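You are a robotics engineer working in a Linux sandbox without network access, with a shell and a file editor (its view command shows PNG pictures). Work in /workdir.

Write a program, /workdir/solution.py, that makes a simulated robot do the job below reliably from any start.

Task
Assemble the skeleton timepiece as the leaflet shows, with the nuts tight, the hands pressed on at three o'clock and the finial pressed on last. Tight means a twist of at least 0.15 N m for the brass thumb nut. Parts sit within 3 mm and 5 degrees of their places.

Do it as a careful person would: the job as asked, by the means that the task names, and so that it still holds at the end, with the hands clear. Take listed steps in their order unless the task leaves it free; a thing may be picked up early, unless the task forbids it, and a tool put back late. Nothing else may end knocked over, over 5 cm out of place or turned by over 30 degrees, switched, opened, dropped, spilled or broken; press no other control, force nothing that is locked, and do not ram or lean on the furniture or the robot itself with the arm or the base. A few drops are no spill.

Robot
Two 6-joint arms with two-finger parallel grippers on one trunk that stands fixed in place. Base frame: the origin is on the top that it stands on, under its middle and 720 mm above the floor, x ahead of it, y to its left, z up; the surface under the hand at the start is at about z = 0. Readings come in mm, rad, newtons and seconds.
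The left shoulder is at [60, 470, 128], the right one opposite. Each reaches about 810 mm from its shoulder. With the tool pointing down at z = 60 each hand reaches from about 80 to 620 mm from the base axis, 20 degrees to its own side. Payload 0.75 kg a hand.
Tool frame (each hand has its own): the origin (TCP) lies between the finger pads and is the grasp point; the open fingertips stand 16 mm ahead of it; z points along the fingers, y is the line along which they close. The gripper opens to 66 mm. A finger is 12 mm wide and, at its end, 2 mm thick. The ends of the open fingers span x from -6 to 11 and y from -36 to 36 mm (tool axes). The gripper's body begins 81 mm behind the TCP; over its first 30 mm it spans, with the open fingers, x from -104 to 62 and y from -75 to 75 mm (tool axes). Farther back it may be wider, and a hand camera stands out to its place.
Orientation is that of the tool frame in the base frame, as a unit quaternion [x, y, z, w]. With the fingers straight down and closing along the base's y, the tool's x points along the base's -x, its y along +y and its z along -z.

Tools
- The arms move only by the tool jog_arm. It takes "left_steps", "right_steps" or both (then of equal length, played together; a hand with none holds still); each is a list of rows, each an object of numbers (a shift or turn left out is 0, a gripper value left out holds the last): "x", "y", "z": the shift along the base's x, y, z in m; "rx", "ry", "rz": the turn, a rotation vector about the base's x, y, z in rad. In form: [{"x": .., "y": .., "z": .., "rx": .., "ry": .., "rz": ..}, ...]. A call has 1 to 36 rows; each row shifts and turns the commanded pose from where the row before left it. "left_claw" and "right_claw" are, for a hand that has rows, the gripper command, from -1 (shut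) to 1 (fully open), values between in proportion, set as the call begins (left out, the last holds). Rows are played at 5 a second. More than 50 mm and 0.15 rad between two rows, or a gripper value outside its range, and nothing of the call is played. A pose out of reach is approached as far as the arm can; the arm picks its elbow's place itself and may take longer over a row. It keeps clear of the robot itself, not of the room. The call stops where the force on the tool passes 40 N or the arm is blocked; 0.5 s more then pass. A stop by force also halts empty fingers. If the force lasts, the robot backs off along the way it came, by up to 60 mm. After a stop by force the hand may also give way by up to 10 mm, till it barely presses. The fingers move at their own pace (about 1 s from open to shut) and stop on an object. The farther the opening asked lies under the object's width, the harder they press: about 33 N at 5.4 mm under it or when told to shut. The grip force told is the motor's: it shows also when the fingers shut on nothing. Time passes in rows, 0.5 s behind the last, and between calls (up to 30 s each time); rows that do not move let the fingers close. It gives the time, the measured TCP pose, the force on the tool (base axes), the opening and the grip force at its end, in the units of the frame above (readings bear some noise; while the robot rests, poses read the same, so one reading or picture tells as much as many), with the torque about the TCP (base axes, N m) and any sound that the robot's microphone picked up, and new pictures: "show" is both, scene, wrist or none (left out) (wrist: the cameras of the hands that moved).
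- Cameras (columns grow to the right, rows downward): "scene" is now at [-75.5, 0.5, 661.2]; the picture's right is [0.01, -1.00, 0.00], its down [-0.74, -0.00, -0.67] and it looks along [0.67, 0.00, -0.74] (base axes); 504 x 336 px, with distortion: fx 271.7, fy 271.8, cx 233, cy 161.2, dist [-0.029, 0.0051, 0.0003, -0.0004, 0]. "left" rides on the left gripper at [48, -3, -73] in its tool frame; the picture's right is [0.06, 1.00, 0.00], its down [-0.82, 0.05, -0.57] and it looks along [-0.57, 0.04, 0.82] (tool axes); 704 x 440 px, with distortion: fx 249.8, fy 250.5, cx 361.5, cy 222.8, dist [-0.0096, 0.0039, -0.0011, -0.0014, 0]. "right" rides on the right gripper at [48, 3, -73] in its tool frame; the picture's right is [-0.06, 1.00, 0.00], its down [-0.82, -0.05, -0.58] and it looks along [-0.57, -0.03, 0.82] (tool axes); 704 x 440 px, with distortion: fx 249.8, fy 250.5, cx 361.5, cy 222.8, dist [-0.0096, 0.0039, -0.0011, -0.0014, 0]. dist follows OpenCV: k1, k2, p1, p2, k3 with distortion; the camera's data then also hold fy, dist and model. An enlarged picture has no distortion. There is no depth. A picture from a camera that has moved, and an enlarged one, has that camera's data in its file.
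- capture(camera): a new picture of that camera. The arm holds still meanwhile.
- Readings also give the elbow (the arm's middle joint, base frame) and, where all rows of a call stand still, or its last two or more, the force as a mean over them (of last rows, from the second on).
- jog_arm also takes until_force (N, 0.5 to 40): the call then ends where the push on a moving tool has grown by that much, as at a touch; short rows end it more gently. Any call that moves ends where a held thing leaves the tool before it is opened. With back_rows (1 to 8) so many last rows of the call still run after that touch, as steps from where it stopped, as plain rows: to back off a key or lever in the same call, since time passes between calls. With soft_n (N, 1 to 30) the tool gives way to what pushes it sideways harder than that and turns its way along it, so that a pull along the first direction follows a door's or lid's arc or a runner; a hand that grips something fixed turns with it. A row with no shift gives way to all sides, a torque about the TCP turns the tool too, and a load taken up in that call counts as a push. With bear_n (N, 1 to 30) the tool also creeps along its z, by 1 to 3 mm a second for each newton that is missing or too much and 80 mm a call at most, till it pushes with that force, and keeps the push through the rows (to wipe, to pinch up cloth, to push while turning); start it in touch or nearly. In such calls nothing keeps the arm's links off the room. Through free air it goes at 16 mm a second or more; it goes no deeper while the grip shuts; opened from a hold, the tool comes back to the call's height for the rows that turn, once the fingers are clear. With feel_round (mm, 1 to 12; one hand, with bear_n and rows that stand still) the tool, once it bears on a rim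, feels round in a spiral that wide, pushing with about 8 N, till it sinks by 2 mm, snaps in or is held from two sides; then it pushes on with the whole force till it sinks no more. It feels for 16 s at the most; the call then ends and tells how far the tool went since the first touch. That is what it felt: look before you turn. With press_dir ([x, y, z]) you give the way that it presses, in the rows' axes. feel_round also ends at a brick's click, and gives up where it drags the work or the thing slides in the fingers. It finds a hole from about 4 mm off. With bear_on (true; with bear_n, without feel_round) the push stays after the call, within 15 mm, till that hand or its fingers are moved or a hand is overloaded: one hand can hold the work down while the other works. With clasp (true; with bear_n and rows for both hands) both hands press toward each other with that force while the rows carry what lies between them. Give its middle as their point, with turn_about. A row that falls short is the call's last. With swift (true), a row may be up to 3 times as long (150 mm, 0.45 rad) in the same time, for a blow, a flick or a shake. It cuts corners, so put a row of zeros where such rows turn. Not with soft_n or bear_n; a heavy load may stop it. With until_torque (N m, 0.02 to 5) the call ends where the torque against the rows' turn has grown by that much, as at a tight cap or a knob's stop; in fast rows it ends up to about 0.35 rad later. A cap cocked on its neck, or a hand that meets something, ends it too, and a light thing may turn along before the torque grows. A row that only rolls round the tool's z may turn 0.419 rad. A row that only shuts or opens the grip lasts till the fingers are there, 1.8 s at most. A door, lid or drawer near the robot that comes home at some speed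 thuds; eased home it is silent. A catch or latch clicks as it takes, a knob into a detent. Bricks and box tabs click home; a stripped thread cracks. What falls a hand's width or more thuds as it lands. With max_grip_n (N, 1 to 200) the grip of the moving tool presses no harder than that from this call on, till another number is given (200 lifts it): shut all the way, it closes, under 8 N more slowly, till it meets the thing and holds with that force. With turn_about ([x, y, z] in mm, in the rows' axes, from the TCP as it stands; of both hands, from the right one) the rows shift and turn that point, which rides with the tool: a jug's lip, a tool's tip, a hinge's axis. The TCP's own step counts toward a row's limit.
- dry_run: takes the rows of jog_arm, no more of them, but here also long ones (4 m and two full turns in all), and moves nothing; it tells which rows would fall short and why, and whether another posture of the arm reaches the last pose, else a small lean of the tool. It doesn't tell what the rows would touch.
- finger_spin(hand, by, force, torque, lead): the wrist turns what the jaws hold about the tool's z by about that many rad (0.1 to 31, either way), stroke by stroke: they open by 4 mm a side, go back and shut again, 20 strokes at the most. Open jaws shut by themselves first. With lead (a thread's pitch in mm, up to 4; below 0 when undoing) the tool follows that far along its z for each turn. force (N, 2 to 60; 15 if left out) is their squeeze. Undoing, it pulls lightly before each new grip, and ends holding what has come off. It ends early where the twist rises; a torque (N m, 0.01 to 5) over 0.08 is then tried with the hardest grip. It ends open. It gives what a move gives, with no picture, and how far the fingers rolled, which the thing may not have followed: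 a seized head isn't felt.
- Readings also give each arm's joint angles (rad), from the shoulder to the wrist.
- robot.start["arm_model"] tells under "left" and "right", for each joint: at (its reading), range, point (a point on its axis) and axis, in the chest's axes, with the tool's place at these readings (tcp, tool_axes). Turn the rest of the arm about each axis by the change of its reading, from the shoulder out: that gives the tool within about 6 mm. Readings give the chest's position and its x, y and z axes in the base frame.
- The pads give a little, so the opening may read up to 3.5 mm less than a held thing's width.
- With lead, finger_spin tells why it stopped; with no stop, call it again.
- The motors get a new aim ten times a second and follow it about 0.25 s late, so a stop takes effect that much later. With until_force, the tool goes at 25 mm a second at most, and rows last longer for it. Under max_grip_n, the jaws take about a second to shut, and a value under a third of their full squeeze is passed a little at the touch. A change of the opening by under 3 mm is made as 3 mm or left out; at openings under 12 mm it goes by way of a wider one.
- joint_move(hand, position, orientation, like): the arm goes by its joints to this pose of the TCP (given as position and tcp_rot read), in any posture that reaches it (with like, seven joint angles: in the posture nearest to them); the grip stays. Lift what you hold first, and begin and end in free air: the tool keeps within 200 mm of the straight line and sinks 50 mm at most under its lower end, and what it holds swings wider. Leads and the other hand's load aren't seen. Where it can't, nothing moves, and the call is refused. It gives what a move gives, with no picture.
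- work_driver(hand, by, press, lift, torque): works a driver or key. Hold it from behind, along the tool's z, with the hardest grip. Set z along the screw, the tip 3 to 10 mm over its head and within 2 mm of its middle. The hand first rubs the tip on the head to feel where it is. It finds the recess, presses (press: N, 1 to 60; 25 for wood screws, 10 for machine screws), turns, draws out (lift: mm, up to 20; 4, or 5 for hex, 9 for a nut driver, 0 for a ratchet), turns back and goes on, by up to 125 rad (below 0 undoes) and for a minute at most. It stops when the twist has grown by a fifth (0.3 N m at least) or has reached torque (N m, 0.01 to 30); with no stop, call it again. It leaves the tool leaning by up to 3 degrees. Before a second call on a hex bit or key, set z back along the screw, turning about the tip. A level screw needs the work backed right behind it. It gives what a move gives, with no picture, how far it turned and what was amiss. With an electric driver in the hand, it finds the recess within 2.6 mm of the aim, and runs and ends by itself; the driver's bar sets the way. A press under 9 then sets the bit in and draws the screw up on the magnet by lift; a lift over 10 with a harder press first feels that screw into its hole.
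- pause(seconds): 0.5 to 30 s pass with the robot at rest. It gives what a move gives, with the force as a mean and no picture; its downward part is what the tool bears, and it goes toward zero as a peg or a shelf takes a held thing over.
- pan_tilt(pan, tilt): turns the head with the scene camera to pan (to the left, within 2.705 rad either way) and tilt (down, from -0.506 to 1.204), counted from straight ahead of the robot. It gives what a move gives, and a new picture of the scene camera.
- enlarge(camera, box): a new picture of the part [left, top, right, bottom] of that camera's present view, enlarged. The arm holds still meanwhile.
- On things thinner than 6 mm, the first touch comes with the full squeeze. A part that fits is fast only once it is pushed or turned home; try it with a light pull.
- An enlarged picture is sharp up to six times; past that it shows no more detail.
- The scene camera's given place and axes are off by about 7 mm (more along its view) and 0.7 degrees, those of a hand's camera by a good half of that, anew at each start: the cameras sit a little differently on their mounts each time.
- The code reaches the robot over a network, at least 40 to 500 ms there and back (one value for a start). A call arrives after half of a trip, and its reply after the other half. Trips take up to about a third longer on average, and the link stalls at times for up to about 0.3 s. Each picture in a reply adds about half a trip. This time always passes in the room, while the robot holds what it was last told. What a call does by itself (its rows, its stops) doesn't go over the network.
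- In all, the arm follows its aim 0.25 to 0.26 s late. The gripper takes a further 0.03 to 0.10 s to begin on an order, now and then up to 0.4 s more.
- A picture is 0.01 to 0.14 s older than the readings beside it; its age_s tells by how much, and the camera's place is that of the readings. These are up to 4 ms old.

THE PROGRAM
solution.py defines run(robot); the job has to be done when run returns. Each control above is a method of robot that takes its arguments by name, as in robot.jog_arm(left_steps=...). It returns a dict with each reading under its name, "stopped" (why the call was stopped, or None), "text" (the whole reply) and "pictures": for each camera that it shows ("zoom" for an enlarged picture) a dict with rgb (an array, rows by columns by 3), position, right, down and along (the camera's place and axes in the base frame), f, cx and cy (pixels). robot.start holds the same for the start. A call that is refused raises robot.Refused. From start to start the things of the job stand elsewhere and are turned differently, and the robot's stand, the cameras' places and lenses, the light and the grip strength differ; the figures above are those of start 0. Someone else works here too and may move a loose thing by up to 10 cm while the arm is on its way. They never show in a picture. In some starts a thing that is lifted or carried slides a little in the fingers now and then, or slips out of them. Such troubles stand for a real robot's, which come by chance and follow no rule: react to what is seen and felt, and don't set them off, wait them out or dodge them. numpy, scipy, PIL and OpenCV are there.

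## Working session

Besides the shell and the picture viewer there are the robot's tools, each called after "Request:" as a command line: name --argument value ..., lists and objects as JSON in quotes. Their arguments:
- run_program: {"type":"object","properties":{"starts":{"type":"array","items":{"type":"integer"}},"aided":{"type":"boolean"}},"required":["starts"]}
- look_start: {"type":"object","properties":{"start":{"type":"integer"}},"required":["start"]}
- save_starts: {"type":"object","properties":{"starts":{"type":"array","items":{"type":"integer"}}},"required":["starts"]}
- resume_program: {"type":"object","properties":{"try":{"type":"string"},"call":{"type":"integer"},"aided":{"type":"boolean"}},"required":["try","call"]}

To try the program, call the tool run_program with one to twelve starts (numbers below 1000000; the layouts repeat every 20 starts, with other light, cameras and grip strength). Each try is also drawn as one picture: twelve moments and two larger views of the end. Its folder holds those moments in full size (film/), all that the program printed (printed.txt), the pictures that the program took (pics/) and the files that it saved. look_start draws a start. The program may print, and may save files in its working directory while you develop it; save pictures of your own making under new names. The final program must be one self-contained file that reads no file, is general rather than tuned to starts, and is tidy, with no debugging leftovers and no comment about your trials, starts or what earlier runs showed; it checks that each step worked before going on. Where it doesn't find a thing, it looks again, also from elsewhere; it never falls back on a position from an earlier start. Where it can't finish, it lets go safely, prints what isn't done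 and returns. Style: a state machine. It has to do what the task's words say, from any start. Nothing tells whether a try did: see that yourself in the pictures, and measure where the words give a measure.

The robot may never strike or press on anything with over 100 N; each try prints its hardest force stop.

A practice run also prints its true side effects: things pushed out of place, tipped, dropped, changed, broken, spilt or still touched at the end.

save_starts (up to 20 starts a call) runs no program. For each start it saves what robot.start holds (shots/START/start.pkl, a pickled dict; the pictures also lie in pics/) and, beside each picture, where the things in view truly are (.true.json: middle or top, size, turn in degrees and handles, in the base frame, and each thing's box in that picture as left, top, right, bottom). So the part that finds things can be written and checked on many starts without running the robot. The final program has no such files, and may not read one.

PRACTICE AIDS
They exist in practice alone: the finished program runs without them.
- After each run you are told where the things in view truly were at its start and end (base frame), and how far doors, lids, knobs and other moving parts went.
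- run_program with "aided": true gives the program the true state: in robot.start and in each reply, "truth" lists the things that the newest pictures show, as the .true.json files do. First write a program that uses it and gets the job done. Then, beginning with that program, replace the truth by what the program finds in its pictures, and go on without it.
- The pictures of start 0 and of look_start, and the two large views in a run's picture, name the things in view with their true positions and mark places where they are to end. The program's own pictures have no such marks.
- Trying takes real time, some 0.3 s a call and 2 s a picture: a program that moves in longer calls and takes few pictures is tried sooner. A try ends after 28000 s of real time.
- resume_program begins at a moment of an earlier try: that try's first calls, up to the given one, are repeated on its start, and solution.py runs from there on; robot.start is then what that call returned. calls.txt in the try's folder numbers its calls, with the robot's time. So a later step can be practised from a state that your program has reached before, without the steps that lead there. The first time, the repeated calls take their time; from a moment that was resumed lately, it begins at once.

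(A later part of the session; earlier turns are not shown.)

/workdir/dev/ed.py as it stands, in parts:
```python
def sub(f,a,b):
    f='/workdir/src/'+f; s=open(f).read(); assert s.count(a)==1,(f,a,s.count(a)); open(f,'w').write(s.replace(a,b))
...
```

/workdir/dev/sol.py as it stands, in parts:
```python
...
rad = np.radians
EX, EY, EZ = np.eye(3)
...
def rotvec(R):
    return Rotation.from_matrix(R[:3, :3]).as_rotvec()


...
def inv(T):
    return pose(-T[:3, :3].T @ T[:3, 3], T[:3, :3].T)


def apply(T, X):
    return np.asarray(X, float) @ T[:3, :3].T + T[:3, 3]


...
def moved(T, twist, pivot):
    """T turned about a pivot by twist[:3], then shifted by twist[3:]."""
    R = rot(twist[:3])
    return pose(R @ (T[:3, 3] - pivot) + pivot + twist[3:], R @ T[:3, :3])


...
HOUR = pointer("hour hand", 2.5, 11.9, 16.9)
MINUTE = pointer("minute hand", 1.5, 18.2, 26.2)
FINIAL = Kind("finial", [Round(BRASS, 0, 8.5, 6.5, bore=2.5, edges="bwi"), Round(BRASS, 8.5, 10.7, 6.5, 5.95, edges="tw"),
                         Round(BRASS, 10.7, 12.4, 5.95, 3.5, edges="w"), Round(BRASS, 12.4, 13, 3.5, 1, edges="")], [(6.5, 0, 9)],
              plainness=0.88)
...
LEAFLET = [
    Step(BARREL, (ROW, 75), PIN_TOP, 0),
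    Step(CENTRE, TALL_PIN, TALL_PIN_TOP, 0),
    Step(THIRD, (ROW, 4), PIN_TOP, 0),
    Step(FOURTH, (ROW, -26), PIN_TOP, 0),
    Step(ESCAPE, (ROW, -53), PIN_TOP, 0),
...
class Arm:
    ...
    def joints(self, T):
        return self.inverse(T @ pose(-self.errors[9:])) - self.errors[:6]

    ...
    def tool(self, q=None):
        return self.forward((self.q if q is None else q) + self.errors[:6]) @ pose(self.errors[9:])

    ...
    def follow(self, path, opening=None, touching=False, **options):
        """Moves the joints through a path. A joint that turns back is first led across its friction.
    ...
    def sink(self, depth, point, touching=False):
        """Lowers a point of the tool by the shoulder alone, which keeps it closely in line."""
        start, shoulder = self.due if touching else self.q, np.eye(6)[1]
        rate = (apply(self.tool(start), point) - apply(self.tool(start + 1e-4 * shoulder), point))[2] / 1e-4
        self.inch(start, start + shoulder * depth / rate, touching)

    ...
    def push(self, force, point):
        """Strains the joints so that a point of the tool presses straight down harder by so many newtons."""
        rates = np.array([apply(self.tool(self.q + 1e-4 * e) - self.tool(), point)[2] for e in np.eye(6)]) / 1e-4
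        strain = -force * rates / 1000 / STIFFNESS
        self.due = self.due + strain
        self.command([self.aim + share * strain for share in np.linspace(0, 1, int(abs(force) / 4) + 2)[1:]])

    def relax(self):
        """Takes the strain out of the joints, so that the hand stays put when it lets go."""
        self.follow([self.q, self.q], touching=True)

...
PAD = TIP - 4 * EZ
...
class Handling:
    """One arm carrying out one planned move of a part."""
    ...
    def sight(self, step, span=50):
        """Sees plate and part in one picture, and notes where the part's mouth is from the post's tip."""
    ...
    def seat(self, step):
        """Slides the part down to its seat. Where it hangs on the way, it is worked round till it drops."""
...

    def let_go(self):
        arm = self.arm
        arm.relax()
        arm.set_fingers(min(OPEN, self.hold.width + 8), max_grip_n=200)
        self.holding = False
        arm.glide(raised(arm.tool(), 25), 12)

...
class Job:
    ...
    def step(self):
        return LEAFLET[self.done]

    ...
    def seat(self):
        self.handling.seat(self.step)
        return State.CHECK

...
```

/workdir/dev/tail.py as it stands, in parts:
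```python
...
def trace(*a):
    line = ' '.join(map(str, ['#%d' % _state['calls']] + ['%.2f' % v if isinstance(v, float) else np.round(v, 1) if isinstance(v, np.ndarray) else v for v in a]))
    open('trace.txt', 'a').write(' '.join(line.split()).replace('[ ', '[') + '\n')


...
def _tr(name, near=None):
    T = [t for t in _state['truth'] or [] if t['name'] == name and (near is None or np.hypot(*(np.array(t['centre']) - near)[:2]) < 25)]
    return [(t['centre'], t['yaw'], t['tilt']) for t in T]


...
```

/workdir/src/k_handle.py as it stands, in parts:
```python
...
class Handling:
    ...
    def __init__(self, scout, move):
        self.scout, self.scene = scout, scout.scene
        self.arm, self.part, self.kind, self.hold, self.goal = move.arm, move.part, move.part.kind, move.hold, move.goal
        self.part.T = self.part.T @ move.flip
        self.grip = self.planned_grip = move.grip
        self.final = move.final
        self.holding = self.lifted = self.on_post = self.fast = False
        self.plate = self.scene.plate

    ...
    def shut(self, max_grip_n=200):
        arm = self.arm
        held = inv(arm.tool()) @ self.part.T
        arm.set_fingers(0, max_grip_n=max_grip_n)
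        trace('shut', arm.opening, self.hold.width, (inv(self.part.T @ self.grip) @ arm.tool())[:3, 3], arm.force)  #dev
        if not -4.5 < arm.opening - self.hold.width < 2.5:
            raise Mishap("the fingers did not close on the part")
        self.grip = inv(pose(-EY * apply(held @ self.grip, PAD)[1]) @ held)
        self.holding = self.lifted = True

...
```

```bash
cd /workdir && cat src/g_plate.py src/h_scene.py src/i_grasp.py
```

```text
# ------------------------------------------------- the plate and calibration

PLATE_MARKS = PLATE_BODY[1:] + PLATE_POSTS


def seek_plate(picture, mat, shape, near, reach):
    """Looks for the plate in a wide picture, within reach of a pose; gives its fit or None."""
    plan, T = Plan(picture, mat, near[:3, 3], reach + 190, 0.35), near
    for reach, step in (reach, 0.12), (20, 0.03):
        area, T = max((plan.match(PLATE, T @ turn(EZ * k * step), reach) for k in range(-4, 5)), key=lambda m: m[0])
    if area < 9000:
        return None
    scale = picture.scale(T[:3, 3])
    reaches = np.round(np.array([12, 12, 9, 6, 4, 3]) * scale) + 1
    fit = fit_edges([picture], PLATE_BODY[:1], T, np.zeros(3), stiffness(0.05, 15), reaches)
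    guesses = [fit.T @ pose(shift) for shift in np.vstack([np.zeros(3), 5 * np.eye(3), -5 * np.eye(3)])]
    fit = max((fit_edges([picture], PLATE_BODY[:1] + shape, T, np.zeros(3), stiffness(0.05, 10), (6, 5, 4, 3, 3, 2)) for T in guesses),
              key=lambda fit: fit.support)
    return fit if fit.support > 0.6 else None


class Tracker:
    """Follows the plate, with what is mounted on it, through one arm's pictures taken near one post."""

    def __init__(self, arm, shape, T, tip):
        self.arm, self.shape, self.T, self.tip = arm, shape, T, tip
        self.doubt, self.tool = np.linalg.inv(stiffness(0.02, 4)), None

    def update(self, picture, screens):
        tool = self.arm.tool()
        gone = 0 if self.tool is None else np.linalg.norm((tool - self.tool)[:3, 3]) + 60 * np.linalg.norm(rotvec(tool @ inv(self.tool)))
        doubt = self.doubt + np.linalg.inv(stiffness(0.004, 0.5 + 0.025 * gone))
        reach = min(3 * np.sqrt(doubt.diagonal()[3:].max()), 12)
        away = unit(apply(self.T, self.tip) - picture.eye)
        guesses = [pose(away * depth) @ self.T for depth in (np.arange(-7, 8, 3.5) if reach > 6 else [0])]
        fit = seek_edges(picture, self.shape, guesses, self.tip, np.linalg.inv(doubt), reach, screens, 3, self.T)
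        trace('plate', fit.support, fit.count, apply(fit.T, self.tip) - apply(self.T, self.tip), np.degrees(rotvec(fit.T))) if fit.support < 0.6 or np.abs(apply(fit.T, self.tip) - apply(self.T, self.tip)).max() > 0.8 else 0; mark((PLATE, fit.T))  #dev
        if fit.support > 0.42:
            self.T, self.tool, self.doubt = fit.T, tool, np.linalg.inv(np.linalg.inv(doubt) + fit.information / 3)
        return fit.support > 0.42


class Calibration:
    """Learns the arms' errors and the plate's place from views of the plate (a Kalman filter)."""

    def __init__(self, arms):
        self.arms = arms
        self.x = np.zeros(3 + 12 * len(arms))
        self.P = np.diag(np.r_[500, 500, 1, np.tile([0.03, 0.02, 0.02, 0.05, 0.03, 0.05] + [0.007] * 3 + [1.2] * 3, len(arms))] ** 2)

    @staticmethod
    def plate_at(x):
        return pose([x[0], x[1], PLATE_LEVEL], rot(EZ * x[2]))

    def forget_plate(self):
        self.P[:3], self.P[:, :3] = 0, 0
        self.P[:3, :3] = np.diag([500.0, 500, 1]) ** 2

    def share(self, arm):
        first = 3 + 12 * self.arms.index(arm)
        return slice(first, first + 12)

    def learn(self, arm, fit):
        """Takes in a fit of the plate in the arm's latest picture; gives the plate's pose."""
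        seen, pivot, own = inv(arm.camera()) @ fit.T, apply(inv(fit.T), fit.pivot), self.share(arm)

        def misfit(x):
            T, plate = arm.camera(x[own]) @ seen, self.plate_at(x)
            return np.r_[rotvec(T[:3, :3] @ plate[:3, :3].T), apply(T, pivot) - apply(plate, pivot)]

        x = self.x
        for _ in range(4):
            r = misfit(x)
            H = np.stack([(misfit(x + 1e-5 * e) - r) / 1e-5 for e in np.eye(len(x))], 1)
            jitter = H[:, own][:, :6] * [0.002, 0.002, 0.002, 0.004, 0.003, 0.008]
            noise = 2 * np.linalg.inv(fit.information + stiffness(1, 300)) + jitter @ jitter.T
            gain = self.P @ H.T @ np.linalg.inv(H @ self.P @ H.T + noise)
            x = self.x - gain @ (r + H @ (self.x - x))
        self.x, self.P = x, self.P - gain @ H @ self.P
        for each in self.arms:
            each.errors = x[self.share(each)]
        return self.plate_at(x)


# ------------------------------------------------------------------- scene

BENCH, BENCH_HALF, BENCH_DENSITY = np.array([400.0, 0, 12]), np.array([320, 560]), 0.7
CARRY_HEIGHT = 150


def bench_plan(picture, mat):
    return Plan(picture, mat, BENCH, BENCH_HALF, BENCH_DENSITY)


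def signed_distance(mask):
    out, within = (cv2.distanceTransform(m.astype(np.uint8), cv2.DIST_L2, 5) for m in (~mask, mask))
    return np.minimum(out, 1000) / BENCH_DENSITY - np.minimum(within, 1000) / BENCH_DENSITY


class Scene:
    """What is known to be on the bench: the plate, the parts, the mat, and low or bulky clutter."""

    def __init__(self):
        self.plate = Thing(PLATE, pose([400, 0, PLATE_LEVEL]))
        self.parts = []
        self.maps = None

    def things(self, without=None):
        return [thing for thing in [self.plate] + self.parts if thing is not without]

    def screens(self, point, reach, without=None):
        return [(thing.kind.solids, thing.T) for thing in self.things(without)
                if np.linalg.norm(thing.middle - point) < reach + thing.kind.radius]

    def assembly(self):
        """The shape of the plate with what is mounted on it."""
        return PLATE_MARKS + [Mounted(part.kind.solids, inv(self.plate.T) @ part.T) for part in self.parts if part.mounted]

    def move_plate(self, T):
        shift = T @ inv(self.plate.T)
        for thing in [self.plate] + [part for part in self.parts if part.mounted]:
            thing.T = shift @ thing.T

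    def accounts_for(self, picture, point):
        """Whether a known part is seen at a point."""
        return any(picture.covers(apply(part.T, part.kind.corners), point, 4) for part in self.parts)

    def map_clutter(self, views):
        """Marks what no view shows as ground and no known thing accounts for."""
        blue = ground = low = strange = False
        for picture, mat in views:
            plan = bench_plan(picture, mat)
            near, unknown = plan.within(430), ~plan.covered(self.things())
            blue, ground = blue | plan.blue & near, ground | (plan.ground > 0.7) & near
            low = low | (plan.small() > 0.5) & unknown & near
            strange = strange | (plan.strange() > 0.5) & unknown
        blue = cv2.morphologyEx(blue.astype(np.uint8), cv2.MORPH_OPEN, np.ones((15, 15), np.uint8))
        mat = cv2.fillConvexPoly(np.zeros_like(blue), cv2.boxPoints(cv2.minAreaRect(cv2.findNonZero(blue))).astype(np.int32), 1)
        covered = np.zeros_like(blue)
        cv2.fillConvexPoly(covered, cv2.convexHull(self.cells(apply(self.plate.T, PLATE.corners))), 1)
        masks = mat > 0, low & ~ground, bulky(strange & ~ground & (covered == 0), BENCH_DENSITY)
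        self.maps = np.dstack([signed_distance(mask) for mask in masks])

    @staticmethod
    def cells(X):
        cells = (np.clip(X[..., :2] - BENCH[:2], -BENCH_HALF, BENCH_HALF - 3) + BENCH_HALF) * BENCH_DENSITY
        return np.round(cells).astype(np.int32)

    def aside(self, X):
        """How far points are, seen from above, from the mat, from low clutter and from bulky things."""
        if self.maps is None:
            return np.zeros(len(X)), np.full(len(X), 100.0), 560 - X[:, 0]
        cells = self.cells(X)
        return self.maps[cells[:, 1], cells[:, 0]].T

    def free_places(self, part):
        """The roomiest level place for a part in each of some stretches of the bench."""
        X = np.array([[x, y, 35.0] for x in range(170, 500, 10) for y in range(-300, 300, 10)])
        mat, low, bulk = self.aside(X)
        gaps = [thing.kind.distance(apply(inv(thing.T), X - EZ * 15)) for thing in self.things(part)]
        room = np.minimum.reduce(gaps + [low + 8, bulk - 20, np.abs(mat) + 14]) - min(part.kind.radius, 30)
        X[:, 2], merit = np.where(mat < 0, MAT, TABLE), np.minimum(room, 30) - 0.02 * np.abs(X[:, 0] - 300) - 5 * (mat > 0)
        stretches = [np.flatnonzero((X[:, 1] >= y) & (X[:, 1] < y + 120) & (room > 10)) for y in range(-300, 300, 120)]
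        return [X[stretch[merit[stretch].argmax()]] for stretch in stretches if len(stretch)]

    def distance(self, X, without=None, floor_allowance=0):
        """How far each point is from everything (up to 25 mm). Clutter is given a cautious height."""
        flat = X.reshape(-1, 3)
        z, (mat, low, bulk) = flat[:, 2], self.aside(flat)
        d = np.minimum.reduce([np.minimum(z - TABLE, outside(mat, z, -99, MAT)) + floor_allowance,
                               outside(low, z, -99, 24), outside(bulk - 8, z, -99, 95 - np.minimum(bulk, 0))])
        for thing in self.things(without):
            corners = apply(thing.T, thing.kind.corners)
            near = np.flatnonzero(z < corners[:, 2].max() + 25)
            near = near[((flat[near, :2] > corners.min(0)[:2] - 25) & (flat[near, :2] < corners.max(0)[:2] + 25)).all(1)]
            d[near] = np.minimum(d[near], thing.kind.distance(apply(inv(thing.T), flat[near])))
        return np.minimum(d, 25).reshape(X.shape[:-1])


@lru_cache(64)
def hand_points(opening):
    """Points on the fingers and the gripper's body (tool frame), and the extra room that each needs."""
    points, room = [], []
    for back in (0, 3, 7, 12, 18, 25, 33, 42, 52, 62):
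        for side in (-1, 1):
            a, b, c, d = finger_section(back, opening, side)
            rim = [a, b, c, d, (a + c) / 2, (b + d) / 2] + [(a + b) / 2, (c + d) / 2, (3 * b + d) / 4, (b + 3 * d) / 4] * (back > 20)
            points += rim
            room += [0.06 * back] * len(rim)
    body = [(x, y, -81) for x in np.linspace(-104, 62, 10) for y in np.linspace(-75, 75, 9)]
    body += [(x, y, z) for z in (-100, -125) for x in (-104, 70) for y in np.linspace(-75, 75, 9)]
    body += [(x, y, -68) for x in (38, 62) for y in (-22, 0, 22)]
    return np.vstack([points, body]), np.r_[room, [9] * len(body)]


# ------------------------------------------------------------ grasp planning

PAD = TIP - 4 * EZ
SPINS = np.array([turn(EZ * a) for a in rad(np.arange(0, 360, 10))])
NEVER = 1000.0


class Hold:
    """A way of holding a part: the tool's pose in the part's frame, closing along y."""

    def __init__(self, kind, band, pitch, height):
        radius, low, high = band
        self.pitch, self.width = pitch, 2 * radius
        self.opening = min(OPEN, self.width + 13)
        self.T = pose(EZ * height, tool_axes(0, pitch)) @ pose(-PAD)
        x, _, z = apply(inv(self.T), np.outer(np.arange(low + 0.25, high, 0.5), EZ)).T
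        back = TIP[2] - z
        self.contact = 0.5 * ((back > 1) & (back < 24) & (x > -1 - 0.35 * back) & (x < 6 + 0.2 * back)).sum()
        self.cost = 12 * np.exp(-self.contact / 4)
        self.others = [solid for solid in kind.solids if kind is not BRIDGE and (isinstance(solid, Slab) or solid.r0 > radius + 0.6)]

    def spin_costs(self, kind):
        """What it costs, for each of the SPINS, that the shut fingers come near the rest of the part."""
        if kind is BRIDGE:
            return np.where(SPINS[:, 1, 0] < -0.999, 0, NEVER)
        X = placed((SPINS if kind.keyed else SPINS[:1]) @ self.T, hand_points(self.width)[0])
        gap = np.minimum.reduce([solid.distance(X).min(-1) for solid in self.others] + [np.full(len(X), 9)])
        return np.broadcast_to(np.where(gap < 1, NEVER, np.maximum(3.5 - gap, 0) ** 2), len(SPINS))


def holds(kind):
    for band in kind.bands:
        low, high = band[1:]
        for pitch in rad(np.arange(-170, 181, 10)):
            for height in np.linspace(low + 1, high - 1, int(np.clip((high - low) / 2.2, 4, 7))):
                hold = Hold(kind, band, pitch, height)
                if hold.contact >= 3:
                    yield hold


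def placed(poses, X):
    return X @ np.swapaxes(poses[..., :3, :3], -1, -2) + poses[..., None, :3, 3]


def pose_costs(arm, scene, poses, opening, lift, without):
    """How awkward and how cramped each pose of the tool is, coming down to it from `lift` mm above."""
    costs = np.full(len(poses), NEVER)
    lean = np.arccos(-np.clip(poses[:, 2, 2], -1, 1))
    leeway = np.minimum(arm.leeway(poses), arm.leeway(raised(poses, lift)))
    able = np.flatnonzero((lean < rad(62)) & (leeway > 0.08))
    if len(able):
        X, room = hand_points(opening)
        hand = placed(poses[able], X)
        gaps = scene.distance(hand, without, 3.5) - room
        tips = np.concatenate([hand[:, :36] + EZ * z for z in (10, 22, 36)], axis=1)
        gap = np.minimum(gaps.min(1), scene.distance(tips, without, 3.5).min(1))
        costs[able] = (0.25 * np.maximum(6 - gap, 0) ** 2 + 8 * np.maximum(1 - gap, 0) + 4 * lean[able] ** 2
                       + 30 * np.maximum(0.35 - leeway[able], 0) ** 2 + 0.15 * np.abs(arm.joints(poses[able])[:, 5]))
    return costs


class Move:
    """A planned move of one part: the tool's pose in the part's frame, and where the part is to go."""

    def __init__(self, cost, arm, part, hold=None, flip=None, grip=None, goal=None):
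        self.cost, self.arm, self.part, self.hold, self.flip, self.grip, self.goal = cost, arm, part, hold, flip, grip, goal
        self.final = False


class Planner:
    """Finds the best way for one arm to take up a part and to put it down elsewhere."""

    def __init__(self, arm, scene, part, T):
        self.arm, self.scene, self.part = arm, scene, part
        self.picks, kind = [], part.kind
        flips = [np.eye(4)] + [pose(2 * kind.centre, rot(EX * np.pi))] * kind.reversible
        for hold in holds(kind):
            for flip in flips:
                poses = T @ flip @ SPINS @ hold.T
                if poses[:, 2, 2].min() < -0.45:
                    costs = hold.cost + hold.spin_costs(kind) + 25 * poses[:, 2, 1] ** 2 * (abs(T[2, 2]) < 0.5)
                    able = costs < NEVER
                    costs[able] += pose_costs(arm, scene, poses[able], hold.opening, 60, part)
                    if costs.min() < NEVER:
                        self.picks.append((hold, flip, costs))
        self.picks.sort(key=lambda pick: pick[2].min())

    def best(self, goals, lift, keyed):
        """The best move to one of these poses of the part; if keyed, goal k goes with spin k."""
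        best = Move(NEVER, self.arm, self.part)
        for hold, flip, picks in self.picks:
            if picks.min() >= best.cost:
                break
            puts = pose_costs(self.arm, self.scene, goals @ hold.T, min(OPEN, hold.width + 8), lift, self.part)
            i, j = ((picks + puts).argmin(),) * 2 if keyed else (picks.argmin(), puts.argmin())
            if picks[i] + puts[j] < best.cost:
                best = Move(picks[i] + puts[j], self.arm, self.part, hold, flip, SPINS[i] @ hold.T, goals[j] @ inv(SPINS[i]))
        return best

    def to_seat(self, step):
        move = self.best(self.scene.plate.T @ step.seat @ SPINS, step.travel + step.mouth[2] + 20, step.kind.keyed)
        move.final = True
        return move


def lying(kind, place, tilt):
    """The poses, one for each of the SPINS, in which a part rests on a place at a tilt about its y."""
    R = rot(EY * tilt)
    return pose(place) @ SPINS @ pose(EZ * -((kind.corners - kind.centre) @ R[2]).min() - R @ kind.centre, R)


def plan_move(arms, scene, part, step):
    """The best move for a part: to its seat, or to a free place from where that is easier."""
    planners = [Planner(arm, scene, part, part.T) for arm in arms]
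    best = min((planner.to_seat(step) for planner in planners), key=lambda move: move.cost)
    if best.cost < 14 or part.kind is BRIDGE:
        return best
    kind, places, total = part.kind, scene.free_places(part), best.cost - 8
    relays = []
    for place in places:
        T = lying(kind, place, 0)[0] @ turn(rotvec(scene.plate.T @ step.seat))
        relays.append((min((planner.best(T @ SPINS, 30, kind.keyed) for planner in planners), key=lambda move: move.cost), T))
    for relay, T in sorted(relays, key=lambda item: item[0].cost):
        if relay.cost < total - 2:
            onward = min(Planner(arm, scene, part, T).to_seat(step).cost for arm in arms)
            if relay.cost + onward < total:
                best, total = relay, relay.cost + onward
    tilts = [tilt for tilt in kind.resting_tilts() if 0 < tilt < angle(part.T[:3, 2], EZ) - 0.4]
    if total > 60 and tilts and not kind.reversible:
        goals = np.concatenate([lying(kind, place, way * tilts[0]) for place in places for way in (1, -1)])
        best = min([best] + [planner.best(goals, 30, False) for planner in planners], key=lambda move: move.cost)
    return best
```

```bash
cd /workdir && cat src/j_scout.py dev/tail.py dev/build.py dev/e_n3.py; cat dev/resume.txt dev/stop.txt
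```

```text
# ------------------------------------------------------- getting about, looking

# Views of the plate for the left arm (mirrored for the right): place on the plate, distance, bearing, lean.
PLATE_VIEWS = [((0, 0), 330, 0, 10), ((0, 60), 230, -50, 15), ((0, 0), 250, -70, 30), ((0, -30), 200, -20, 35),
               ((0, 60), 280, -150, 0), ((0, 40), 330, 40, 5), ((-20, 30), 170, -60, 25), ((0, 30), 260, -10, 15),
               ((0, 20), 300, -40, 5), ((0, 50), 220, 20, 20)]
CELLS = [(200, 130), (350, 130), (500, 130), (500, 380), (350, 380), (200, 380)]


class Scout:
    """Moves the arms about above the bench, and keeps the scene up to date with their cameras."""

    def __init__(self, robot):
        self.arms = [Arm(robot, "left"), Arm(robot, "right")]
        self.calibration = Calibration(self.arms)
        self.scene = Scene()
        self.false_leads = []

    @staticmethod
    def rest(arm):
        point = arm.shoulder * [1, 0.85, 0] + [220, 0, 260]
        T = pose(point, tool_axes(arm.bearing(point), 0))
        if np.linalg.norm(arm.tool()[:3, 3] - point) > 40:
            arm.travel(T)

    def travel(self, arm, T, opening=None):
        """Takes one arm to a pose, with the other out of its way."""
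        self.rest(self.arms[1 - self.arms.index(arm)])
        arm.travel(T, opening)

    def nearest_arm(self, point):
        return min(self.arms, key=lambda arm: np.linalg.norm(arm.shoulder - point))

    def view(self, arm, point, distance, bearing=0.0, lean=0.1, slant=0.17):
        """Takes the camera to where it sees a point, as nearly in the wanted way as it can."""
        X, room = hand_points(OPEN)
        ways = [(abs(extra) + 0.3 * pull + farther / 150, farther, pull, extra)
                for extra in rad(np.arange(-10, 50, 5)) for pull in (0, 0.3, 0.6, 1) for farther in (0, 20, 45, 80)]
        for _, farther, pull, extra in sorted(ways):
            T = arm.viewpoint(point, distance + farther, bearing + pull * wrap(arm.bearing(point) - bearing), lean + extra, slant)
            hand = apply(T, X)
            if arm.leeway(T) > 0.15 and hand[:, 2].min() > CARRY_HEIGHT and (self.scene.distance(hand) - room).min() > 10:
                self.travel(arm, T, OPEN)
                return True
        return False

    # The plate

    def sight_plate(self, arm, view, reach):
        """Looks at the plate in one way, and learns from it if it shows well."""
        (x, y), distance, bearing, lean = view
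        if not self.view(arm, apply(self.scene.plate.T, [x, -arm.sign * y, 20]), distance, -arm.sign * rad(bearing), rad(lean)):
            return False
        shape = self.scene.assembly()
        fit = seek_plate(arm.picture(), arm.mat, shape, self.scene.plate.T, reach)
        if fit is None:
            return False
        picture = arm.picture(apply(fit.T, PLATE.corners))
        fit = fit_edges([picture], shape, fit.T, np.zeros(3), stiffness(0.02, 5), (6, 4, 3, 2, 2))
        if fit.support < 0.7:
            return False
        self.scene.move_plate(self.calibration.learn(arm, fit))
        return True

    def calibrate(self, arm):
        arm.find_mount()
        good = 0
        for view in PLATE_VIEWS:
            good += self.sight_plate(arm, view, 40 if good else 150)
            if good == 6:
                break
        if good < 3:
            raise Mishap("the plate was not made out")
        arm.gauge_friction()

    def locate_plate(self):
        """Finds the plate anew, in case it was moved."""
        self.calibration.forget_plate()
        seen = 0
        for view, arm in product(PLATE_VIEWS[:4], self.arms):
            seen += self.sight_plate(arm, view, 30 if seen else 120)
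            if seen == 2:
                return
        raise Mishap("the plate was not made out")

    # The parts

    def missing(self, kinds):
        """Those of the kinds of which fewer parts are known than the leaflet needs."""
        known = [part.kind for part in self.scene.parts]
        return [kind for kind in kinds if known.count(kind) < sum(step.kind is kind for step in LEAFLET)]

    def accept(self, guess):
        """Notes a guessed part, unless its place is taken or all of its kind are mounted."""
        kind, middle = guess.kind, apply(guess.T, guess.kind.centre)
        taken = [part.middle for part in self.scene.parts] + [point for other, point in self.false_leads if other is kind]
        mounted = sum(part.kind is kind and part.mounted for part in self.scene.parts)
        if mounted == sum(step.kind is kind for step in LEAFLET) or any(np.linalg.norm(middle - point) < 9 for point in taken):
            return False
        self.scene.parts.append(Thing(kind, guess.T))
        return True

    def examine(self, spots, wanted, bearing):
        """Looks closely at spots (each with the picture that showed it); gives the looks that left doubt."""
        doubts, tried = [], []
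        for seen_in, point in spots:
            near = [other for other in tried if np.linalg.norm(point - other) < 12]
            near += [doubt for doubt in doubts if np.linalg.norm(point - doubt.point) < 24]
            arm = self.nearest_arm(point)
            if near or self.scene.accounts_for(seen_in, point) or not set(self.missing(wanted)) - {BRIDGE}:
                continue
            tried.append(point)
            if self.view(arm, point, 220, bearing, slant=0.45):
                sighting = Sighting(arm.picture(point + ring(52, 0, 8)), arm.mat, point)
                while not self.scene.accounts_for(sighting.picture, point):
                    guess = sighting.identify(KINDS, self.scene.things(), False)
                    if not (guess and guess.trust > 0.66 and self.accept(guess)):
                        doubts.append(sighting)
                        break
        return doubts

    def resolve(self, doubts, wanted):
        """Tries the missing kinds, in any posture, on close looks that showed no part standing flat."""
        weak = []
        for sighting in doubts:
            kinds = [kind for kind in self.missing(wanted) if kind is not BRIDGE]
            if kinds and not self.scene.accounts_for(sighting.picture, sighting.point):
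                guess = sighting.identify(kinds, self.scene.things(), True)
                if guess and guess.trust > 0.55 and not (guess.trust > 0.7 and self.accept(guess)):
                    weak.append(guess)
        for guess in sorted(weak, key=lambda guess: -guess.trust):
            if self.missing([guess.kind]):
                self.accept(guess)

    def sweep(self, points, wanted, bearing=0.0):
        """Looks down on these points, then closely at what stands out there; gives the wide pictures."""
        views, doubts, faint = [], [], []
        for arm in self.arms:
            spots = []
            for point in points:
                if self.nearest_arm(point) is arm and self.view(arm, point, 330, bearing):
                    picture = arm.picture()
                    views.append((picture, arm.mat))
                    if BRIDGE in self.missing(wanted):
                        fit = seek_bridge(picture, arm.mat, pose(point), 200, self.scene.things())
                        if fit and fit.support > 0.6:
                            self.scene.parts.append(Thing(BRIDGE, fit.T))
                    spots += [(strength, picture, picture.on_level(picture.project(spot), 24)[0])
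                              for spot, strength in bench_plan(picture, arm.mat).spots(self.scene.things(), 385)]
            doubts += self.examine([spot[1:] for spot in spots if spot[0] > 0.6], wanted, bearing)
            faint += [spot for spot in spots if spot[0] <= 0.6]
        self.resolve(doubts, wanted)
        faint = [spot[1:] for spot in sorted(faint, key=lambda spot: -spot[0]) if not self.scene.accounts_for(*spot[1:])]
        self.resolve(self.examine(faint[:6], wanted, bearing), wanted)
        return views

    def survey(self, wanted, bearing=0.0):
        points = [np.array([x, side * y, 20.0]) for side in (1, -1) for x, y in CELLS]
        self.scene.map_clutter(self.sweep(points, wanted, bearing))




# ======================================================= DEV TAIL (not part of the final program)
import pickle as _pk, sys as _sys, time as _time, traceback as _tb
np.set_printoptions(suppress=True, linewidth=170, precision=2)
_LOG = []
STOP, FRAGILE = map(int, open('/workdir/dev/stop.txt').read().split())
Job._defaults = dict(plate_in_doubt=False, done=0, mishaps=0, searches=0, regrips=0, last_seen=None)
_state = dict(calls=0, truth=None, t=0)


class _Spy:
    def __init__(self, robot):
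        self._r = robot; self.start = robot.start; self.Refused = robot.Refused

    def __getattr__(self, name):
        f = getattr(self._r, name)

        def call(**kw):
            r = f(**kw); _state['calls'] += 1; _state['t'] = r.get('t', _state['t'])
            if r.get('truth'): _state['truth'] = r['truth']
            if r.get('stopped'): trace('!! stopped', name, r['stopped'][:150])
            _state['last'] = r
            odd = [l for l in r.get('text', '').splitlines() if any(w in l.lower() for w in ('sound', 'click', 'thud', 'crack', 'heard'))]
            if odd: trace('sound', odd, {k: v for k, v in r.items() if 'sound' in k or 'heard' in k})
            return r
        return call


_picture = Arm.picture


def trace(*a):
    line = ' '.join(map(str, ['#%d' % _state['calls']] + ['%.2f' % v if isinstance(v, float) else np.round(v, 1) if isinstance(v, np.ndarray) else v for v in a]))
    open('trace.txt', 'a').write(' '.join(line.split()).replace('[ ', '[') + '\n')


def print(*a):
    import builtins
    trace('!!', *a); builtins.print('#%d' % _state['calls'], *[str(v)[:400] for v in a])


def _tr(name, near=None):
    T = [t for t in _state['truth'] or [] if t['name'] == name and (near is None or np.hypot(*(np.array(t['centre']) - near)[:2]) < 25)]
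    return [(t['centre'], t['yaw'], t['tilt']) for t in T]


def mark(*items):
    """Notes shapes to draw on the newest logged picture."""
    _LOG[-1].setdefault('marks', []).extend((k.name, T.copy()) for k, T in items)


def _logged(self, X=None, masked=True):
    p = _picture(self, X, masked); d = dict(list(_state['last']['pictures'].values())[0])
    d['rgb'] = cv2.imencode('.png', d['rgb'])[1]
    _LOG.append(dict(tag=_sys._getframe(1).f_code.co_name, call=_state['calls'], side=self.side, data=d, camera=p.camera, wide=X is None, q=self.q.copy(), aim=self.aim.copy(),
                     tool=self.tool(), opening=self.opening, mat=self.mat, mount=self.mount, errors=self.errors.copy(), blocked=cv2.imencode('.png', p.blocked)[1], truth=_state['last'].get('truth'), X=X))
    return p


Arm.picture = _logged
_run = run
_BYNAME = {k.name: k for k in KINDS + [BRIDGE, PLATE]}


def _dump(o):
    """Plain-data copy of the job (classes by name), so that it pickles whatever the module is called."""
    memo = {}
    def go(o):
        if id(o) in memo: return memo[id(o)]
        if isinstance(o, Enum): return ('__E', o.name)
        if isinstance(o, Kind): return ('__K', o.name)
        if isinstance(o, Step): return ('__S', LEAFLET.index(o))
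        if isinstance(o, (list, tuple)): return type(o)(go(v) for v in o)
        if isinstance(o, dict): return {go(k): go(v) for k, v in o.items()}
        if type(o).__name__ in globals() and hasattr(o, '__dict__') and globals()[type(o).__name__] is type(o):
            d = memo[id(o)] = {'__class': type(o).__name__}
            d.update({k: go(v) for k, v in o.__dict__.items() if k not in ('robot', 'tone', 'slopes')})
            return d
        return o
    return go(o)


def _undump(o, robot):
    memo = {}
    def go(o):
        if id(o) in memo: return memo[id(o)]
        if isinstance(o, tuple) and len(o) == 2 and isinstance(o[0], str) and o[0] == '__E': return State[o[1]]
        if isinstance(o, tuple) and len(o) == 2 and isinstance(o[0], str) and o[0] in ('__K', '__S'): return _BYNAME[o[1]] if o[0] == '__K' else LEAFLET[o[1]]
        if isinstance(o, (list, tuple)): return type(o)(go(v) for v in o)
        if isinstance(o, dict) and '__class' in o:
            x = memo[id(o)] = object.__new__(globals()[o['__class']])
            x.__dict__.update({k: go(v) for k, v in o.items() if k != '__class'})
            if isinstance(x, Arm): x.robot = robot
            if isinstance(x, Picture): x.slopes = {}
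            return x
        if isinstance(o, dict): return {go(k): go(v) for k, v in o.items()}
        return o
    return go(o)


def _snap(job, tag=''):
    import gzip
    with gzip.open('snap_%d.pkl' % _state['calls'], 'wb', 1) as f: _pk.dump(_dump(job), f)


def _resume(robot, run, call):
    import gzip
    _state['calls'] = call
    return _undump(_pk.load(gzip.open('/workdir/runs/%s/snap_%d.pkl' % (run, call))), robot)


def _snapping(name):
    f = getattr(Job, name, None)
    def g(self):
        _snap(self); _state['state'] = name
        open('snaps.txt', 'a').write('%d %s %s\n' % (_state['calls'], name, getattr(self, 'done', '')))
        return f(self)
    if f: setattr(Job, name, g)


for _n in ('choose', 'align', 'screw', 'press'): _snapping(_n)


def _job(robot):
    """The job and state of the snapshot named in dev/resume.txt."""
    run, call = open('/workdir/dev/resume.txt').read().split()[:2]
    job = Job.__new__(Job); job.__dict__.update(getattr(Job, '_defaults', {})); job.__dict__.update(_resume(robot, run, int(call)).__dict__)
    name = [l.split()[1] for l in open('/workdir/runs/%s/snaps.txt' % run) if l.split()[0] == call][-1]
    if job.handling and not hasattr(job.handling, 'planned_grip'): job.handling.planned_grip = job.handling.grip
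    if name == 'choose' and job.handling and not getattr(job.handling, 'on_post', 0): job.handling = None
    if job.handling: job.handling.__dict__ = {**dict(on_post=False, fast=False, plate=job.scene.plate), **job.handling.__dict__}
    for arm in job.scout.arms:
        if arm.side + '_position' in robot.start: arm.note(robot.start)
        if not hasattr(arm, 'way'): del arm.play; arm.lose_aim(); arm.friction = np.array([6, 13, 8, 3, 2, 4]) / 1000
    return job, State[name.upper()]


def _main(robot):
    if '_experiment' in globals(): return _experiment(robot)
    if robot.start.get('t', 0) > 0.5:
        job, state = _job(robot); job.run(state)
    else: _run(robot)


def run(robot):
    t0 = _time.time()
    try:
        _main(_Spy(robot))
    except Exception:
        [print(l) for l in _tb.format_exc().splitlines()[-7:]]
    finally:
        _pk.dump(_LOG, open('log.pkl', 'wb'))
        print('calls', _state['calls'], 'pictures', len(_LOG), 'robot time', _state['t'], 'wall', round(_time.time() - t0), 'cpu', round(_time.process_time()))
"""build.py            -> dev/sol.py only
build.py dev [exp.py] -> solution.py with dev tail (and an experiment)
build.py final        -> clean solution.py"""
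import glob,sys
src=''.join(open(f).read() for f in sorted(glob.glob('/workdir/src/*.py')))
open('/workdir/dev/sol.py','w').write(src)
if len(sys.argv)>1:
    if sys.argv[1]=='dev': src+=open('/workdir/dev/tail.py').read()+''.join(open(f).read() for f in sys.argv[2:])
    else: src=''.join(l for l in src.splitlines(True) if not l.rstrip().endswith('#dev'))
    open('/workdir/solution.py','w').write(src)
LEAFLET[11], LEAFLET[12], LEAFLET[13] = LEAFLET[12], LEAFLET[13], LEAFLET[11]
024_start3 489
99 11
```

```bash
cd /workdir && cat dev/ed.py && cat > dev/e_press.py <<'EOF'

_keep = LEAFLET[:11] + [LEAFLET[13]] + LEAFLET[14:]
LEAFLET[:] = _keep
_NAMES = {HOUR: 'short hour pointer', MINUTE: 'long minute pointer', FINIAL: 'brass finial'}


def _press(self, step):
    arm = self.arm
    self.seat(step)
    self.point(step)
    mouth = apply(inv(self.grip), step.mouth)
    z0 = apply(arm.tool(), mouth)
    for i in range(8):
        arm.push(4, mouth)
        if i % 2: self.sight(step)
        trace('  push', 4 * (i + 1), 'moved', apply(arm.tool(), mouth) - z0, 'force', arm.force, 'torque', arm.torque * 10, 'gap', self.offset[2] + step.travel, _tr(_NAMES[self.kind]))
        if arm.force[2] > 33: break
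    for _ in range(i + 1):
        arm.push(-4, mouth)
    trace('  eased', 'moved', apply(arm.tool(), mouth) - z0, 'force', arm.force)
    arm.relax()
    trace('  relaxed', 'moved', apply(arm.tool(), mouth) - z0, 'force', arm.force)
    for k in range(2):
        arm.sink(-3, PAD, True)
        self.sight(step)
        trace('  pull', 'moved', apply(arm.tool(), mouth) - z0, 'force', arm.force, 'gap', self.offset[2] + step.travel, _tr(_NAMES[self.kind]))
    arm.sink(6, PAD, True)
    arm.push(16, mouth)
    trace('  again', 'moved', apply(arm.tool(), mouth) - z0, 'force', arm.force)
    arm.push(-16, mouth)
    self.fast = True


Handling.press = _press
EOF
cd dev && python - <<'EOF'
from ed import *
sub('k_handle','''    def let_go(self):
''','''    def point(self, step):
        """Turns the part on its post till it points the right way."""
        arm = self.arm
        for _ in range(3 * self.kind.keyed):
            error = rotvec(inv(self.goal) @ self.part.T)[2]
            if abs(error) < rad(1.3):
                return
            T = moved(arm.tool(arm.due), np.r_[-0.85 * error * EZ, 0, 0, 0], apply(self.part.T, step.mouth))
            arm.follow([arm.joints(T)] * 2, touching=True)
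            self.sight(step)

    def let_go(self):
''')
EOF
cd .. && cat dev/resume.txt && grep -n "4[0-9][0-9] \|5[0-9][0-9] " runs/024_start3/snaps.txt
```

```text
def sub(f,a,b):
    f='/workdir/src/'+f; s=open(f).read(); assert s.count(a)==1,(f,a,s.count(a)); open(f,'w').write(s.replace(a,b))
def between(f,a,b,new):
    f='/workdir/src/'+f; s=open(f).read(); i=s.index(a); j=s.index(b,i+1) if b else len(s); open(f,'w').write(s[:i]+new+s[j:])
024_start3 489
18:418 choose 8
19:433 align 8
20:448 choose 9
21:457 align 9
22:476 choose 10
23:489 align 10
24:534 choose 11Traceback (most recent call last):
  File "<stdin>", line 2, in <module>
  File "/workdir/dev/ed.py", line 2, in sub
    f='/workdir/src/'+f; s=open(f).read(); assert s.count(a)==1,(f,a,s.count(a)); open(f,'w').write(s.replace(a,b))
                           ~~~~^^^
FileNotFoundError: [Errno 2] No such file or directory: '/workdir/src/k_handle'
```

```bash
cd /workdir/dev && python - <<'EOF'
from ed import *
sub('k_handle.py','''    def let_go(self):
''','''    def point(self, step):
        """Turns the part on its post till it points the right way."""
        arm = self.arm
        for _ in range(3 * self.kind.keyed):
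            error = rotvec(inv(self.goal) @ self.part.T)[2]
            if abs(error) < rad(1.3):
                return
            T = moved(arm.tool(arm.due), np.r_[-0.85 * error * EZ, 0, 0, 0], apply(self.part.T, step.mouth))
            arm.follow([arm.joints(T)] * 2, touching=True)
            self.sight(step)

    def let_go(self):
''')
sub('k_handle.py','self.holding = self.lifted = self.on_post','self.holding = self.on_post')
sub('k_handle.py','self.holding = self.lifted = True','self.holding = True')
EOF
cd .. && python dev/build.py dev dev/e_press.py && python -c "import solution"
```

```text
(no output)
```

Request:
resume_program --try "024_start3" --call 489 --aided true

```text
start 3: the program ran to its end; ended at 1030 s after 212 calls; force stops 0; side effects: none; picture: runs/031_start3/film.png
truly, at the start (base frame, mm): mainspring barrel middle [521.0, 343.0, 32.0], turned 81.0 degrees; center wheel middle [361.0, 331.0, 32.0], turned -102.0 degrees; third wheel middle [440.0, 265.0, 32.0], turned -180.0 degrees; fourth wheel middle [468.0, 183.0, 32.0], turned 139.0 degrees; escape wheel middle [234.0, 163.0, 32.0], turned -163.0 degrees; pallet anchor middle [346.0, 191.0, 32.0], turned 37.0 degrees; brass pillar middle [306.0, 335.0, 33.0], turned -90.0 degrees; brass pillar middle [211.0, 112.0, 33.0], turned 12.0 degrees; bridge bar middle [281.0, 0.0, 24.0], turned -90.0 degrees; clock face middle [412.0, -378.0, 18.0], turned 155.0 degrees; bell stem middle [448.0, -209.0, 35.0], turned 77.0 degrees; steel bell middle [481.0, -270.0, 20.0], turned -90.0 degrees; brass thumb nut middle [326.0, -190.0, 17.0], turned -90.0 degrees; brass thumb nut middle [326.0, -260.0, 17.0], turned -90.0 degrees; brass thumb nut middle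 [316.0, -330.0, 17.0], turned -90.0 degrees; short hour pointer middle [366.0, -209.0, 15.0], turned 63.0 degrees
truly, at the end (base frame, mm): mainspring barrel middle [396.0, 75.0, 58.0], turned 11.0 degrees; center wheel middle [396.0, 38.0, 58.0], turned -118.0 degrees; third wheel middle [396.0, 4.0, 58.0], turned -24.0 degrees; fourth wheel middle [396.0, -26.0, 58.0], turned 100.0 degrees; escape wheel middle [396.0, -52.0, 58.0], turned 0.0 degrees; pallet anchor middle [396.0, -72.0, 58.0], turned -90.0 degrees; brass pillar middle [396.0, -105.0, 59.0], turned -76.0 degrees; brass pillar middle [396.0, 119.0, 59.0], turned 148.0 degrees; bridge bar middle [396.0, 7.0, 85.0], turned -90.0 degrees; clock face middle [396.0, 38.0, 92.0], turned -93.0 degrees; bell stem middle [456.0, -49.0, 61.0], turned 71.0 degrees; steel bell middle [456.0, -50.0, 78.0], turned -52.0 degrees; brass thumb nut middle [456.0, -50.0, 94.0], turned -88.0 degrees; brass thumb nut middle [316.0, -330.0, 17.0], turned -90.0 degrees; timepiece back plate middle [418.0, 0.0, 68.0], turned -90.0 degrees; clock job board middle [366.0, 0.0, 12.0], turned -90.0 degrees
#701 step 13, check: the part is not seen on its post
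#701 calls 701 pictures 62 robot time 1029.5 wall 1532 cpu 31
```

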